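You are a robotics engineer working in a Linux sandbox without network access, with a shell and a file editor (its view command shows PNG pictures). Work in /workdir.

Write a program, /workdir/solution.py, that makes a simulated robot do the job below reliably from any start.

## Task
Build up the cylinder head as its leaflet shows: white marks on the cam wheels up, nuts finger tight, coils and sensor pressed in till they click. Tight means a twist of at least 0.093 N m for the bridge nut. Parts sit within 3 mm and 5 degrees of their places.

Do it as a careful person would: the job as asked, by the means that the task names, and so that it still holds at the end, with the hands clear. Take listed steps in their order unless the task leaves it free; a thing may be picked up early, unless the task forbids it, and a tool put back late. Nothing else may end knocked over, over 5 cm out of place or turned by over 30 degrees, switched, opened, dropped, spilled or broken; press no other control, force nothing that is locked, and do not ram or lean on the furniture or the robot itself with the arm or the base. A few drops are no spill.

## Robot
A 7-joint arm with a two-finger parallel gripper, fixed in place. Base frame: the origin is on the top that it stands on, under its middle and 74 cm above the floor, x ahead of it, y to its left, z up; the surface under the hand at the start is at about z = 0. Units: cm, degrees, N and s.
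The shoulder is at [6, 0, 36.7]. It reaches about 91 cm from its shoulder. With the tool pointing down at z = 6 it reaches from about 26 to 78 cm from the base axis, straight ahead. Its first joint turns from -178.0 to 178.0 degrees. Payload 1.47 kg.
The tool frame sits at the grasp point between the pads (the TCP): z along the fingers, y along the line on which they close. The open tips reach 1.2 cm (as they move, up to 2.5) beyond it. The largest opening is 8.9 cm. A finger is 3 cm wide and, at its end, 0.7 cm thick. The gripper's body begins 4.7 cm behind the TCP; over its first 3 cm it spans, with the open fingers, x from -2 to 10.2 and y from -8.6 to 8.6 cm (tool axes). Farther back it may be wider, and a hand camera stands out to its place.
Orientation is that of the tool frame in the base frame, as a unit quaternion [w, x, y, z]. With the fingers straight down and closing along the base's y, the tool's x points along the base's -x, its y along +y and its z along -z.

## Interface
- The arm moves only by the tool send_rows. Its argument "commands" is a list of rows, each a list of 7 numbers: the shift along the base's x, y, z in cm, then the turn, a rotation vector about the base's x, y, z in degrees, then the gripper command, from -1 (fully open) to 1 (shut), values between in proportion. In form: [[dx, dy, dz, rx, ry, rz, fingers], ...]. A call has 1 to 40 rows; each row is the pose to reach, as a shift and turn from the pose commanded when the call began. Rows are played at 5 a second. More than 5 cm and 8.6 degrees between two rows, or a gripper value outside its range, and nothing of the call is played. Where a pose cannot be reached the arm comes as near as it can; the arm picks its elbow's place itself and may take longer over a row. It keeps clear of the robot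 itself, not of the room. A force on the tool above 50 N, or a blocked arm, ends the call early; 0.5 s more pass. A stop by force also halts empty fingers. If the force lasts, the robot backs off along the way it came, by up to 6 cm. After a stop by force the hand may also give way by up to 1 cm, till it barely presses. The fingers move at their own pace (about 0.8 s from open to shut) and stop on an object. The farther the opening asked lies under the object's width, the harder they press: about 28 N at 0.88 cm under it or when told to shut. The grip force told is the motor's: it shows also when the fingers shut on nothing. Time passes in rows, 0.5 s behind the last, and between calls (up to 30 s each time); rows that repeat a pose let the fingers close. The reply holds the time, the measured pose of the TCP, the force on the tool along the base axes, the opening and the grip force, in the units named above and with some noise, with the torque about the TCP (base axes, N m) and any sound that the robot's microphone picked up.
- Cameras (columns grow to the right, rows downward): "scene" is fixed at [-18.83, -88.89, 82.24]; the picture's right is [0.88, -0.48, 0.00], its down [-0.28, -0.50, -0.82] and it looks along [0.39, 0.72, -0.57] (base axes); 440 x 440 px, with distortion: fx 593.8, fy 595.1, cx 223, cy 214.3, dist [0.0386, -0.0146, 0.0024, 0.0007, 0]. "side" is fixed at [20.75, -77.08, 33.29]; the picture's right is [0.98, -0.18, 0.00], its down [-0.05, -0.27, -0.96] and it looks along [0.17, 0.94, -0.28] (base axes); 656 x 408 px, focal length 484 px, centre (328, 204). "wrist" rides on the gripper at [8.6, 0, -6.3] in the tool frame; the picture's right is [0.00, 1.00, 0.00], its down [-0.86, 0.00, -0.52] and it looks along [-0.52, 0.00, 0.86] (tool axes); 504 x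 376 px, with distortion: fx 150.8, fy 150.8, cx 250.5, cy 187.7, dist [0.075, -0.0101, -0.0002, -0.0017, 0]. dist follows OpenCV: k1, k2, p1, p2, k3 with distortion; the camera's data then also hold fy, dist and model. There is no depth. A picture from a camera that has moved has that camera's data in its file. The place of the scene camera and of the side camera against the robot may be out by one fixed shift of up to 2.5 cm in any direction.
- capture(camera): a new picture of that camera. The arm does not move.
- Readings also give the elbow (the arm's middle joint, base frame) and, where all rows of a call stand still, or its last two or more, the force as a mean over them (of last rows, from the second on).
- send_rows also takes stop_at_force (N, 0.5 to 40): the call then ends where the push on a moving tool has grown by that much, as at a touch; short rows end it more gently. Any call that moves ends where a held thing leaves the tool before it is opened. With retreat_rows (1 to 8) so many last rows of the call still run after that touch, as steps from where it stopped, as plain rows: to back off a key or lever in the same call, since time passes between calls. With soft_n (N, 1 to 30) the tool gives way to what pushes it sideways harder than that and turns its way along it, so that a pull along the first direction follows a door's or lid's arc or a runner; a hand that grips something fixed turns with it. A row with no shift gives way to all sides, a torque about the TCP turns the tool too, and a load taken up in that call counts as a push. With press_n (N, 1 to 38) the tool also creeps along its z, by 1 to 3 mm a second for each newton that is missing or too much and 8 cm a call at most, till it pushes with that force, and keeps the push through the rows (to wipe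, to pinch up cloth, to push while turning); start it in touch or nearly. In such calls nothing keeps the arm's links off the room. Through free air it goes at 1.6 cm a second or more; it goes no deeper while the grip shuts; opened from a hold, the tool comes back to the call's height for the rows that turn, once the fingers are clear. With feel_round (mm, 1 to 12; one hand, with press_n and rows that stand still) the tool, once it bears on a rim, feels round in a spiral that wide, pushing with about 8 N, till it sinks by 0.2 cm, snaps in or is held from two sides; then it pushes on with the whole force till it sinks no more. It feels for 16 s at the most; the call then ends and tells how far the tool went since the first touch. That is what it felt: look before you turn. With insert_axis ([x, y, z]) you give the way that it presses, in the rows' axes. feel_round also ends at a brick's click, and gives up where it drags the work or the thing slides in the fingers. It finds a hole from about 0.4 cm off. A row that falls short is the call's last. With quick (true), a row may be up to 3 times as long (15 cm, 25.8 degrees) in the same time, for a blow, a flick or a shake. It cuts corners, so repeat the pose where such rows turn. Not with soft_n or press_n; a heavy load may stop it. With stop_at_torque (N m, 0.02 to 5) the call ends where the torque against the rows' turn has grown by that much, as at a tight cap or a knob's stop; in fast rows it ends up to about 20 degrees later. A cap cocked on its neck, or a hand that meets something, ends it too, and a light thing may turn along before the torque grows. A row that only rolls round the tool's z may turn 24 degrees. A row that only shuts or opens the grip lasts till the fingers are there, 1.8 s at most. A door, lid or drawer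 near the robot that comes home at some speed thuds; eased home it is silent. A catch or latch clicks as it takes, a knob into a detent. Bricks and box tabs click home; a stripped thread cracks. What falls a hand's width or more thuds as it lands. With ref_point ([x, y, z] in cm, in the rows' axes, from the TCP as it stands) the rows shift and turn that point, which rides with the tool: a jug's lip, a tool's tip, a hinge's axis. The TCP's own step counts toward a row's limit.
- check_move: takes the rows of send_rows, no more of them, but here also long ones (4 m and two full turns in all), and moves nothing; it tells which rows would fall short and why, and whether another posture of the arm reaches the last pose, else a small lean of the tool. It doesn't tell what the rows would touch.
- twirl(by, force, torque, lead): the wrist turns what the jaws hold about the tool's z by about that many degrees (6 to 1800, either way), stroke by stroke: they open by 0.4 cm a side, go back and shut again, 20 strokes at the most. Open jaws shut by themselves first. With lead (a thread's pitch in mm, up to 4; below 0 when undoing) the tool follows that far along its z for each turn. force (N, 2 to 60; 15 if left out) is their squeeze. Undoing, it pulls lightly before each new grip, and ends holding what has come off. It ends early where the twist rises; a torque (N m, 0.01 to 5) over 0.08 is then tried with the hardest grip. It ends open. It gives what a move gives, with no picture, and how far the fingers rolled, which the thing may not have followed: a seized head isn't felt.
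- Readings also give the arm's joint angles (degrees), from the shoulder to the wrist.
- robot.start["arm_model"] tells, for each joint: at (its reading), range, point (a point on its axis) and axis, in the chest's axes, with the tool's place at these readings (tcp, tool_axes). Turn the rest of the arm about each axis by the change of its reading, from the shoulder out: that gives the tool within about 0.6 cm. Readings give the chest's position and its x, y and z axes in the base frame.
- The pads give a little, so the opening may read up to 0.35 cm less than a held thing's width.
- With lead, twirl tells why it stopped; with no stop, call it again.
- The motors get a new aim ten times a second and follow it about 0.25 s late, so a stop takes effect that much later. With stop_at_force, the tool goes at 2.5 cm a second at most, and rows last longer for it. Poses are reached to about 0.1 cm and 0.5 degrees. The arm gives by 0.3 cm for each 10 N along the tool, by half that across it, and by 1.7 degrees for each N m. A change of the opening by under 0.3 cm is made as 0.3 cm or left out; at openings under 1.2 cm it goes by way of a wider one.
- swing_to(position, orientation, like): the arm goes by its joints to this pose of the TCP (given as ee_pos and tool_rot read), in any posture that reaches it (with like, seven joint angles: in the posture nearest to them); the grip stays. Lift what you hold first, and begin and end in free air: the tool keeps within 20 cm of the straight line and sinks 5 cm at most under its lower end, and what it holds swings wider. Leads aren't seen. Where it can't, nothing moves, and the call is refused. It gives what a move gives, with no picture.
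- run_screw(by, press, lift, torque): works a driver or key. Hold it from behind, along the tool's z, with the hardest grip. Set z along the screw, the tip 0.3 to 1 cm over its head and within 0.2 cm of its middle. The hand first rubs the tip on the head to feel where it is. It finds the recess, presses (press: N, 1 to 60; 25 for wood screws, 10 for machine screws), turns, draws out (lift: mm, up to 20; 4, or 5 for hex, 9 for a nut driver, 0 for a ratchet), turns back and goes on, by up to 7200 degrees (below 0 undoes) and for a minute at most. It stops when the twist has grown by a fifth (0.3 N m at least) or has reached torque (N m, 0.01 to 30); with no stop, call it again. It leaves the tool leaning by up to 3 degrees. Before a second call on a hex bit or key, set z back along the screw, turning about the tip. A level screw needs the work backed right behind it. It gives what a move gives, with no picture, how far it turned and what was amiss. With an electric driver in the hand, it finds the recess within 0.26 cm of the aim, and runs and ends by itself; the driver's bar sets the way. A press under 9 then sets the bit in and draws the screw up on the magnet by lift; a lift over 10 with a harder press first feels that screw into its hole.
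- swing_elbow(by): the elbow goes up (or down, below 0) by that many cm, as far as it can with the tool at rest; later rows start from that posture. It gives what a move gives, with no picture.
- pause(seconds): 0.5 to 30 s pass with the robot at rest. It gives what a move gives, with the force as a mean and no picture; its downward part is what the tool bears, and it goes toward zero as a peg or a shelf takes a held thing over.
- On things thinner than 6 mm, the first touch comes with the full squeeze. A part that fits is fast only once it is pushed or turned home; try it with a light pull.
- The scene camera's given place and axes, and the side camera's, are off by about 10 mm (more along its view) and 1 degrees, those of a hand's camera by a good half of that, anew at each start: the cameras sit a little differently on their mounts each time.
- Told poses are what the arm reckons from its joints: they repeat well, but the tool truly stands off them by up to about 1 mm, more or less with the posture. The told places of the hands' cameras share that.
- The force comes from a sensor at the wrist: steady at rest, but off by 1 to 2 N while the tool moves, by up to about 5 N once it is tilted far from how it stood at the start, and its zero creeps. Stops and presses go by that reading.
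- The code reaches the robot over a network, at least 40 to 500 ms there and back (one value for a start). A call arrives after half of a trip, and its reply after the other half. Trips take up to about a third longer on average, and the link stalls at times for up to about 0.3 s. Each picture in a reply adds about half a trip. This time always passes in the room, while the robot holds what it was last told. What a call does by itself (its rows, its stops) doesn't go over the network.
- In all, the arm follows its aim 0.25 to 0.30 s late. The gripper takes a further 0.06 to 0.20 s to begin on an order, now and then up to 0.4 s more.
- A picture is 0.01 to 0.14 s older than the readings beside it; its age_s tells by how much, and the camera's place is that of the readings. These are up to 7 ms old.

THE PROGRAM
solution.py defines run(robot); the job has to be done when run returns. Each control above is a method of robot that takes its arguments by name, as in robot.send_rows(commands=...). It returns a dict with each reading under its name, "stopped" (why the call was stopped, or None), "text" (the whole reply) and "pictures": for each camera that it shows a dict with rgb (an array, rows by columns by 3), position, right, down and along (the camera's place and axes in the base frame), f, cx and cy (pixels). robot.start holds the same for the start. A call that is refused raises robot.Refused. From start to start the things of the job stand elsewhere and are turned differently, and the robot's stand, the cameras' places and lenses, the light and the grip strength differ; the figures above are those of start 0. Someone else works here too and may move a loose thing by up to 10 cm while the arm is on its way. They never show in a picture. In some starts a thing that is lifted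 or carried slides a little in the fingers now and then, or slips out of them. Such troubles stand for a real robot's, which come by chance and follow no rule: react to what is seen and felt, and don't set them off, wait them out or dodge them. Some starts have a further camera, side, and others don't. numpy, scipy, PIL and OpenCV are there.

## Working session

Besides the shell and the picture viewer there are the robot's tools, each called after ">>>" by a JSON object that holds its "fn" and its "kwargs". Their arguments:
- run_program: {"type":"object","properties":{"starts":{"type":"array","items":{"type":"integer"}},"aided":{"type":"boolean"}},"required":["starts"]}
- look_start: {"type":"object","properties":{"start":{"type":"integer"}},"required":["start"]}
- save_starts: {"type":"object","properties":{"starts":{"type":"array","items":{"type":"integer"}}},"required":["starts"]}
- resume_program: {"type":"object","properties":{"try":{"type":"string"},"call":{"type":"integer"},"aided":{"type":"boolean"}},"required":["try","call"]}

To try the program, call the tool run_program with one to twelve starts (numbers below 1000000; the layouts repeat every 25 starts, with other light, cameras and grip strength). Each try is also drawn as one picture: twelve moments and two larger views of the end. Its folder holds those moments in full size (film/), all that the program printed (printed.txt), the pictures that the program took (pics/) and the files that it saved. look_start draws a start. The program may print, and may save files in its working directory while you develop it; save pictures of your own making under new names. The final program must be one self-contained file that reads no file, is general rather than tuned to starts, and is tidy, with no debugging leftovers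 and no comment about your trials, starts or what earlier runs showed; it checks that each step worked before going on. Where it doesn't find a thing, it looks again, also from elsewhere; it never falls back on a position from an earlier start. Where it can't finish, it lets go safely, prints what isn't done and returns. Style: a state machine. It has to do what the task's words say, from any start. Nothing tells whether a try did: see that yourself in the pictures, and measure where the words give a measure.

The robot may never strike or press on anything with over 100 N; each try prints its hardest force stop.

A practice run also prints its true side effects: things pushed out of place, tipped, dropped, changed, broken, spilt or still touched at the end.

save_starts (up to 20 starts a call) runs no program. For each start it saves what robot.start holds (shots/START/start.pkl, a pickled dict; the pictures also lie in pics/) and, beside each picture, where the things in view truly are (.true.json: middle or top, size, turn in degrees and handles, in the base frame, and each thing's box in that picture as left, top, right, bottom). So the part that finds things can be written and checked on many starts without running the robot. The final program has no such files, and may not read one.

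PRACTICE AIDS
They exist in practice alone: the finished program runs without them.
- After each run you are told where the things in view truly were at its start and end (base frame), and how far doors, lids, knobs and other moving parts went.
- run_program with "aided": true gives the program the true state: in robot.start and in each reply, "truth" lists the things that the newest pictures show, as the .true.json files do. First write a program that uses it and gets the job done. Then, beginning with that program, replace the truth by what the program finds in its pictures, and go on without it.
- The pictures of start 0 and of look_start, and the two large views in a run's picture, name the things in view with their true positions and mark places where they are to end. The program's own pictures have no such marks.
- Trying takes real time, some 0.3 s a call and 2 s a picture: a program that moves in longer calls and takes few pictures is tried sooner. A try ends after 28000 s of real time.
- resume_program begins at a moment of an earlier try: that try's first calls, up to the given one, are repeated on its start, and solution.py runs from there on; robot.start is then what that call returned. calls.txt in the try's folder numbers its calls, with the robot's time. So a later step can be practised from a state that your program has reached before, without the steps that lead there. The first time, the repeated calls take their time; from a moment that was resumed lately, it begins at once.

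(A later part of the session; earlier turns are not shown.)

View /workdir/v/a.png

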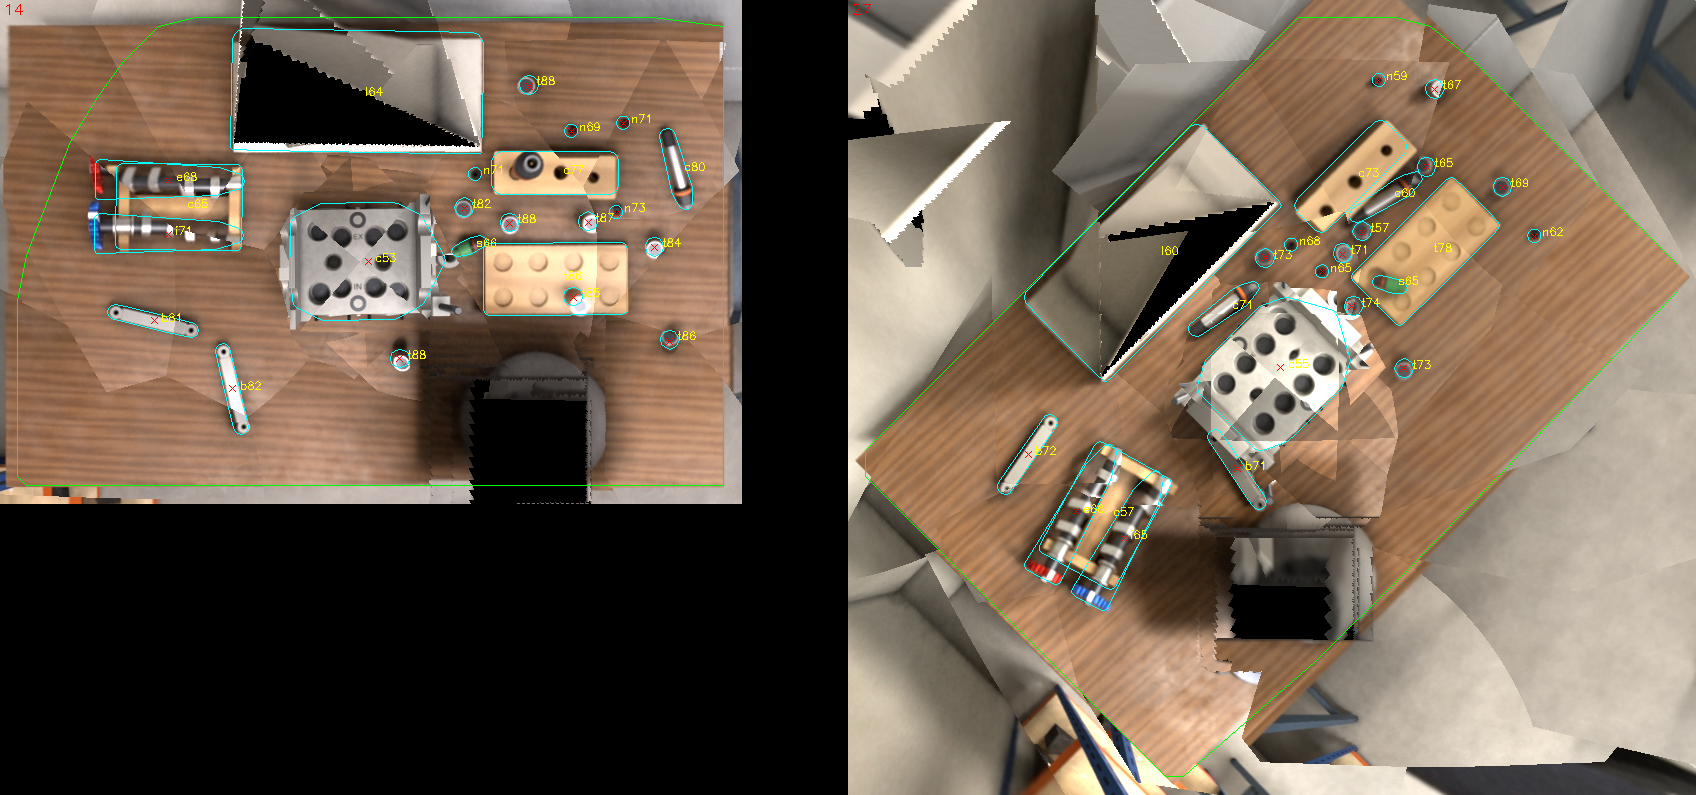

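```bash
cd /workdir && ls src dev runs && cat build.sh && cat src/00_head.py src/10_geometry.py src/20_robot.py
```

```text
dev:
ba.py
corr0.npy
corr0b.npy
d1.py
d2.py
d2all.sh
d3.py
d4.py
d5.py
e1.py
e2.py
e3.py
f1.py
f2.py
f3.py
f4.py
f5.py
f6.py
geo.py
head0.npy
inv0.pkl
inv1.pkl
inv10.pkl
inv11.pkl
inv12.pkl
inv13.pkl
inv14.pkl
inv15.pkl
inv16.pkl
inv17.pkl
inv18.pkl
inv19.pkl
inv2.pkl
inv20.pkl
inv21.pkl
inv22.pkl
inv23.pkl
inv24.pkl
inv26.pkl
inv27.pkl
inv3.pkl
inv32.pkl
inv37.pkl
inv4.pkl
inv5.pkl
inv6.pkl
inv7.pkl
inv8.pkl
inv9.pkl
m1.py
m2.py
m3.py
m4.py
mos.py
s1.py
vis.py
x0.npy
xlib.py
ylib.py

runs:
003_start0
004_start0
005_start1
005_start2
006_start0
006_start1
006_start10
006_start11
006_start2
006_start3
006_start4
006_start5
006_start6
006_start7
006_start8
006_start9
007_start0
008_start0
009_start0
010_start0
011_start0
011_start9
012_start0
013_start12
013_start13
013_start14
013_start15
013_start16
013_start17
013_start18
013_start19
013_start20
013_start21
013_start22
013_start23
014_start10
014_start24
015_start14
015_start26
015_start27
015_start32
015_start37

src:
00_head.py
10_geometry.py
20_robot.py
30_things.py
40_view.py
50_fit.py
55_search.py
60_paths.py
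65_viewpoints.py
70_arm.py
#!/bin/bash
# build.sh [extra dev file]  -> solution.py
cd /workdir; cat src/*.py > core.py; cat core.py $@ > solution.py; python3 -m py_compile solution.py && wc -l solution.py
"""Builds up a cylinder head as its leaflet shows.

The job is a state machine (see Job). It surveys the bench with the wrist camera, measures the head and
the camera's mounting, and then fits the parts in the leaflet's order. Each part is looked at again before
it is gripped, is checked in the fingers and at its seat, and is set down and gripped anew where the first
grip does not allow fitting it. Units: cm, degrees, N.
"""
import heapq
import itertools
from dataclasses import dataclass, field, replace
from enum import Enum, auto
from functools import cached_property, lru_cache

import cv2
import numpy as np
from scipy.spatial import ConvexHull
from scipy.spatial.transform import Rotation

X, Y, Z = np.eye(3)


# ---------------------------------------------------------------------------------------------------------
# Poses (4 x 4 matrices, or stacks of them) and solids
# ---------------------------------------------------------------------------------------------------------

def shift(x=0.0, y=0.0, z=0.0):
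    x, y, z = np.broadcast_arrays(x, y, z)
    pose = np.tile(np.eye(4), x.shape + (1, 1))
    pose[..., :3, 3] = np.stack([x, y, z], -1)
    return pose


def turn(axis, degrees=1.0):
    """A turn about an axis through the origin; the axis's length scales the angle."""
    vector = np.radians(degrees)[..., None] * np.asarray(axis, float)
    pose = np.tile(np.eye(4), vector.shape[:-1] + (1, 1))
    pose[..., :3, :3] = Rotation.from_rotvec(vector.reshape(-1, 3)).as_matrix().reshape(pose[..., :3, :3].shape)
    return pose


def inverse(pose):
    return np.linalg.inv(pose)


def apply(pose, points):
    return np.asarray(points, float) @ np.swapaxes(pose[..., :3, :3], -1, -2) + (
        pose[..., None, :3, 3] if np.ndim(points) > 1 else pose[..., :3, 3])


def moved(pose, offset):
    """The pose shifted along the base axes."""
    return shift(*np.moveaxis(np.asarray(offset, float), -1, 0)) @ pose


def turn_between(start, end):
    """Rotation vector, in degrees about the base axes, that leads from one pose to the other."""
    return Rotation.from_matrix(end[..., :3, :3] @ np.swapaxes(start[..., :3, :3], -1, -2)).as_rotvec(degrees=True)


def blend(start, end, shares):
    """Poses on the straight way between two poses."""
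    shares = np.asarray(shares, float)
    poses = turn(turn_between(start, end), shares) @ start
    poses[..., :3, 3] = start[:3, 3] + shares[..., None] * (end[:3, 3] - start[:3, 3])
    return poses


def length(vectors):
    return np.linalg.norm(vectors, axis=-1)


def unit(vectors):
    return vectors / np.maximum(length(vectors), 1e-9)[..., None]


def wrap(degrees, period=360.0):
    return (degrees + period / 2) % period - period / 2


def heading(vector):
    return np.degrees(np.arctan2(vector[..., 1], vector[..., 0]))


def angle_between(a, b):
    return np.degrees(np.arccos(np.clip(np.sum(unit(a) * unit(b), -1), -1, 1)))


def spread(low, high, step):
    """Evenly spaced values from low to high, at most a step apart."""
    if high - low < 1e-6:
        return np.array([(low + high) / 2])
    return np.linspace(low, high, int(np.ceil((high - low) / step - 1e-6)) + 1)


def product(*axes):
    """All combinations of the given values, as one flat array for each axis."""
    return [values.ravel() for values in np.meshgrid(*axes, indexing="ij")]


@dataclass
class Solid:
    """A box, or a cylinder round its own z axis, centred on its pose."""
    pose: np.ndarray
    half: np.ndarray
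    round: bool = False

    def at(self, pose):
        return Solid(pose @ self.pose, self.half, self.round)

    def grown(self, margin):
        return Solid(self.pose, self.half + margin, self.round)

    def local(self, points):
        return (points - self.pose[:3, 3]) @ self.pose[:3, :3]

    def distance(self, points):
        """Signed distance of the points from the surface."""
        local = np.abs(self.local(points))
        if self.round:
            over = [np.hypot(local[..., 0], local[..., 1]) - self.half[0], local[..., 2] - self.half[2]]
        else:
            over = [local[..., k] - self.half[k] for k in range(3)]
        return np.sqrt(sum(np.maximum(o, 0) ** 2 for o in over)) + np.minimum(np.maximum.reduce(over), 0)

    def entry(self, eye, rays):
        """How many of its own lengths each ray from the eye goes till it meets the solid; infinite if it misses."""
        start, way = self.local(eye), rays @ self.pose[:3, :3] + 1e-9
        near, far = -(np.copysign(self.half, way) + start) / way, (np.copysign(self.half, way) - start) / way
        enter, leave = np.maximum.reduce(near.T), np.minimum.reduce(far.T)
        if self.round:
            a, b = way[:, 0] ** 2 + way[:, 1] ** 2, way[:, :2] @ start[:2]
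            root = np.sqrt(np.maximum(b * b - a * (start[:2] @ start[:2] - self.half[0] ** 2), 0))
            enter, leave = np.maximum(enter, (-b - root) / a), np.minimum(leave, (-b + root) / a)
        return np.where((enter < leave) & (leave > 0), enter, np.inf)

    def edges(self, eye, step):
        """Points on the edges, and on a cylinder's outline as the eye sees it, and the edges' directions there."""
        def inner(half):
            return spread(-half, half, step / 2 if half < step else step)[1:-1]

        if self.round:
            radius, eye = self.half[0], self.local(eye)
            count = max(16, int(2 * np.pi * radius / step))
            rim, rim_z = product(np.arange(count) * 2 * np.pi / count, np.unique([-self.half[2], self.half[2]]))
            opening = np.arccos(min(radius / length(eye[:2] + 1e-9), 1.0))
            side, side_z = product(np.arctan2(eye[1], eye[0]) + np.array([-opening, opening]), inner(self.half[2]))
            angle = np.r_[rim, side]
            points = np.stack([radius * np.cos(angle), radius * np.sin(angle), np.r_[rim_z, side_z]], -1)
            ways = np.r_[np.cross(Z, points[:len(rim)]) / radius, np.tile(Z, (len(side), 1))]
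        else:
            lines = [np.stack(product(*[inner(h) if k == axis else np.unique([-h, h]) for k, h in enumerate(self.half)]), -1)
                     for axis in range(3)]
            points, ways = np.concatenate(lines), np.repeat(np.eye(3), [len(line) for line in lines], 0)
        return apply(self.pose, points), ways @ self.pose[:3, :3].T

    def balls(self, largest=1.5):
        """Rows of (x, y, z, radius): balls that line the solid from within."""
        radius = min(self.half.min(), largest)
        inner = self.half - radius
        if self.round:
            count = max(1, int(np.ceil(2 * np.pi * inner[0] / (1.2 * radius))))
            angle, z = product(np.arange(count) * 2 * np.pi / count, spread(-inner[2], inner[2], 1.2 * radius))
            centres = np.stack([inner[0] * np.cos(angle), inner[0] * np.sin(angle), z], -1)
        else:
            centres = np.stack(product(*[spread(-h, h, 1.4 * radius) for h in inner]), -1)
            centres = centres[(np.abs(centres) > inner - 1e-6).any(-1)]
        return np.c_[apply(self.pose, centres), np.full(len(centres), radius)]


def box(xs, ys, zs):
    spans = np.array([xs, ys, zs], float)
    return Solid(shift(*spans.mean(1)), np.abs(spans[:, 1] - spans[:, 0]) / 2)


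def cylinder(radius, zs, x=0.0, y=0.0):
    return Solid(shift(x, y, np.mean(zs)), np.array([radius, radius, abs(zs[1] - zs[0]) / 2]), True)


def circle(radius, z, x=0.0, y=0.0):
    return cylinder(radius, (z, z), x, y)


def rod(radius, xs, y=0.0, z=0.0):
    return cylinder(radius, xs).at(shift(0, y, z) @ turn(Y, 90.0))


def lattice(xs=0.0, ys=0.0, zs=0.0):
    return np.stack(product(xs, ys, zs), -1).astype(float)


def ring(radius, z, count=8):
    return apply(turn(Z, np.arange(count) * 360.0 / count), [radius, 0, z])


def placed(solids, pose):
    return [solid.at(pose) for solid in solids]


def hidden(eye, points, solids):
    """Which of the points lie behind a solid, as the eye sees them."""
    covered = np.zeros(len(points), bool)
    if len(points) and solids:
        rays = points - eye
        middles, sizes = np.array([s.pose[:3, 3] for s in solids]) - eye, length(np.array([s.half for s in solids]))
        nearest = np.clip(middles @ rays.T / np.sum(rays ** 2, 1), 0, 1)[..., None] * rays
        for k in np.flatnonzero(length(nearest - middles[:, None]).min(1) < sizes):
            covered |= solids[k].entry(eye, rays) < 1
    return covered


def balls_of(solids):
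    return np.concatenate([solid.balls() for solid in solids])


def clearance(centres, radii, solids, enough=6.0):
    """For each set of balls (last but one axis), the least gap to the solids; gaps over `enough` are cut off."""
    flat = centres.reshape(-1, 3)
    radii = np.broadcast_to(radii, centres.shape[:-1]).ravel()
    gaps = np.full(len(flat), float(enough))
    reach = enough + radii.max()
    low, high = flat.min(0) - reach, flat.max(0) + reach
    for solid in solids:
        middle, extent = solid.pose[:3, 3], np.abs(solid.pose[:3, :3]) @ solid.half
        if (middle + extent < low).any() or (middle - extent > high).any():
            continue
        near = np.flatnonzero(np.abs(flat[:, 2] - middle[2]) < extent[2] + reach)
        for axis in (0, 1):
            near = near[np.abs(flat[near, axis] - middle[axis]) < extent[axis] + reach]
        gaps[near] = np.minimum(gaps[near], solid.distance(flat[near]) - radii[near])
    return gaps.reshape(centres.shape[:-1]).min(-1)


# ---------------------------------------------------------------------------------------------------------
# The robot's shape and kinematics
# ---------------------------------------------------------------------------------------------------------

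SHOULDER = np.array([6.0, 0.0, 36.7])
UPPER_ARM = np.array([5.25, 0.0, 29.3])
FOREARM = np.array([-7.75, 0.0, 34.25])
WRIST_TO_TCP = np.array([-7.6, 0.0, 24.68])
JOINT_AXES = (Z, Y, Z, Y, Z, Y, Z)
JOINT_LIMITS = np.array([[-175, 175], [-116, 118], [-175, 175], [-3, 181], [-175, 175], [-95, 178], [-175, 175]])
FULL_GAP = 8.9
POINTING_DOWN = turn(X, 180.0)
CAMERA_MOUNT = shift(8.6, 0, -6.3) @ turn(Y, -31.1) @ turn(Z, 90.0)

BENCH = box((-150, 150), (-150, 150), (-5, 0))
STAND = [box((-13.6, 13.6), (-13.1, 22.1), (7, 10)), cylinder(11.2, (0, 7)), cylinder(3.2, (10, 150), -10, 17),
         cylinder(7.0, (10, 27), 6), cylinder(6.4, (27, 42), 6)]

# Balls (x, y, z, radius) on the links, by the number of the joint that carries them.
LINK_BALLS = {
    1: [(0, 0, 0, 5.6), (0, 5, 0, 5.6), (0, 9, 0, 5.4)],
    2: [(0, 9.5, 5, 4.8), (0, 9, 11.5, 4.8), (0, 4.5, 12, 4.8), (0, 0, 12, 4.8), (0, 0, 18, 4.8), (1.5, 0, 24, 5)],
    4: [(0, 0, 0, 5.2), (0, -4, 0, 5), (0, -8, 0, 4.8), (-4, -8, 1, 4.4), (-7.75, -7, 3, 4.4), (-7.75, -3, 6, 4.4),
        (-7.75, 0, 10, 4.4), (-7.75, 0, 16, 4.4)],
    5: [(0, 0, -13, 4.2), (0, -4, -10, 4.2), (0, -7.5, -6, 4), (0, -8, 0, 4), (0, -4, 0, 4)],
    6: [(0, 0, 0, 4.2), (-4, 0, 0, 4), (-7.6, 0, -0.5, 4), (-7.6, 0, 3, 4), (-7.6, 0, 6.5, 4)],
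}


def tip_reach(gap):
    """How far the finger tips stand beyond the TCP at this opening."""
    return float(np.interp(gap, [0, 0.9, 1.8, 3.1, 4.5, 5.6, 6.7, 7.8, 8.9],
                           [2.45, 2.5, 2.53, 2.48, 2.38, 2.2, 1.96, 1.65, 1.23]))


@lru_cache(maxsize=None)
def finger_solids(gap):
    tip, face = tip_reach(gap), gap / 2
    elbow_y, elbow_z = np.interp(gap, [0, 2.2, 8.9], [4.5, 5.3, 7.8]), np.interp(gap, [0, 2.2, 8.9], [-4.9, -5.3, -7.5])
    link = np.array([0, elbow_y - face - 1.2, elbow_z - tip + 4.8])
    one = [box((-1.55, 1.55), (face, face + 0.7), (tip - 4.3, tip)),
           box((-1.0, 1.0), (face + 0.3, face + 1.3), (tip - 4.3, tip - 1.3)),
           box((-1.3, 1.3), (face, face + 1.9), (tip - 5.6, tip - 4.0)),
           box((-1.1, 1.1), (-0.6, length(link) + 0.9), (-0.8, 0.8)).at(
               shift(0, face + 1.2, tip - 4.8) @ turn(X, np.degrees(np.arctan2(link[2], link[1]))))]
    return one + [solid.at(turn(Z, 180.0)) for solid in one]


PALM = [box((-2.6, 2.6), (-5.3, 5.3), (-10, -4.7)), box((-3.7, 3.7), (-5.3, 5.3), (-16.3, -9.5)),
        box((-5.8, -3.0), (-1.4, 1.4), (-12.7, -8.1))]
CAMERA_BODY = [box((-1.8, 1.8), (-1.6, 1.6), (-2.9, 0.3)).at(CAMERA_MOUNT),
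               box((0, 6.5), (-0.6, 0.6), (-0.6, 0.6)).at(shift(3.3, 0, -12.9) @ turn(Y, -37.0))]


@lru_cache(maxsize=None)
def finger_balls(gap):
    """Balls on the two finger tips and balls on the rest of the hand, in the tool frame."""
    fingers = balls_of(finger_solids(gap))
    tips = fingers[:, 2] > tip_reach(gap) - 3.0
    return fingers[tips], np.concatenate([fingers[~tips], balls_of(PALM + CAMERA_BODY)])


def link_frames(joints):
    """The frames behind each of the seven joints; the last one is the tool's."""
    offsets = (SHOULDER, 0 * X, 0 * X, UPPER_ARM, FOREARM, 0 * X, WRIST_TO_TCP)
    frames, frame = [], np.eye(4)
    for k in range(7):
        frame = frame @ shift(*offsets[k]) @ turn(JOINT_AXES[k], joints[..., k] + (180.0 if k == 6 else 0.0))
        frames.append(frame)
    return frames


def tool_pose(joints):
    return link_frames(np.asarray(joints, float))[-1]


def postures(tools, rolls):
    """All joint solutions for the tool poses (n) at the given angles of the last joint (m), as (n, 4 m, 7).

    Solutions that do not exist are NaN.
    """
    hand = tools[:, None, :3, :3] @ turn(Z, 180.0 - rolls)[:, :3, :3]
    reach = tools[:, None, :3, 3] - hand @ WRIST_TO_TCP - SHOULDER
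    upper, fore = length(UPPER_ARM), length(FOREARM)
    stretched = np.arctan2(UPPER_ARM[0], UPPER_ARM[2]) - np.arctan2(FOREARM[0], FOREARM[2])
    seen = np.einsum("nmij,nmi->nmj", hand, reach)
    found = []
    with np.errstate(invalid="ignore"):
        q4 = stretched + np.arccos((length(reach) ** 2 - upper ** 2 - fore ** 2) / (2 * upper * fore))
        along = UPPER_ARM[0] * np.sin(q4) + UPPER_ARM[2] * np.cos(q4) + FOREARM[2]
        opening = np.arccos(along / np.hypot(seen[..., 0], seen[..., 2]))
        for side in (1, -1):
            q6 = side * opening - np.arctan2(seen[..., 0], seen[..., 2])
            q5 = np.pi - np.arctan2(seen[..., 1], np.cos(q6) * seen[..., 0] + np.sin(q6) * seen[..., 2])
            c4, s4, c5, s5, c6, s6 = (f(q) for q in (q4, q5, q6) for f in (np.cos, np.sin))
            up = np.stack([c6 * c5 * -s4 - s6 * c4, s5 * s4, s6 * c5 * -s4 + c6 * c4], -1)
            across = np.stack([c6 * s5, c5, s6 * s5], -1)
            up, across = (np.einsum("nmij,nmj->nmi", hand, vector) for vector in (up, across))
            q1, q2 = np.arctan2(up[..., 1], up[..., 0]), np.arccos(np.clip(up[..., 2], -1, 1))
            q3 = np.arctan2(across[..., 2], -np.cross(across, up)[..., 2])
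            for a, b, c in ((q1, q2, q3), (q1 + np.pi, -q2, q3 + np.pi)):
                found.append(np.stack([a, b, c, q4, q5, q6, np.radians(rolls) + 0 * q4], -1))
    joints = np.degrees(np.concatenate(found, 1))
    joints[..., [0, 2, 4, 5]] = wrap(joints[..., [0, 2, 4, 5]])
    return joints


def limit_margin(joints):
    return np.minimum(joints - JOINT_LIMITS[:, 0], JOINT_LIMITS[:, 1] - joints).min(-1)


def posture_cost(joints):
    """Low for postures with the elbow up and room left in each joint; infinite for impossible ones."""
    margin = limit_margin(joints)
    swivel = np.abs(np.sin(np.radians(joints[..., 1])) * np.sin(np.radians(joints[..., 2])))
    cost = (np.abs(joints[..., 2]) / 150 + 1.5 * swivel + np.abs(joints[..., 4]) / 150
            + np.maximum(12 - margin, 0) / 8 + np.maximum(np.abs(joints[..., 6]) - 130, 0) / 60
            + np.maximum(55 - joints[..., 3], 0) / 15)
    return np.where((margin > 2) & (joints[..., 3] > 33), cost, np.inf)


def arm_balls(joints):
    """Centres (..., n, 3) and radii (n) of the balls on the links, and the joint that carries each."""
    frames = link_frames(joints)
    centres = [apply(frames[k - 1], np.array(balls)[:, :3]) for k, balls in LINK_BALLS.items()]
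    radii, carriers = np.array([(ball[3], k) for k, balls in LINK_BALLS.items() for ball in balls]).T
    return np.concatenate(centres, -2), radii, carriers
```

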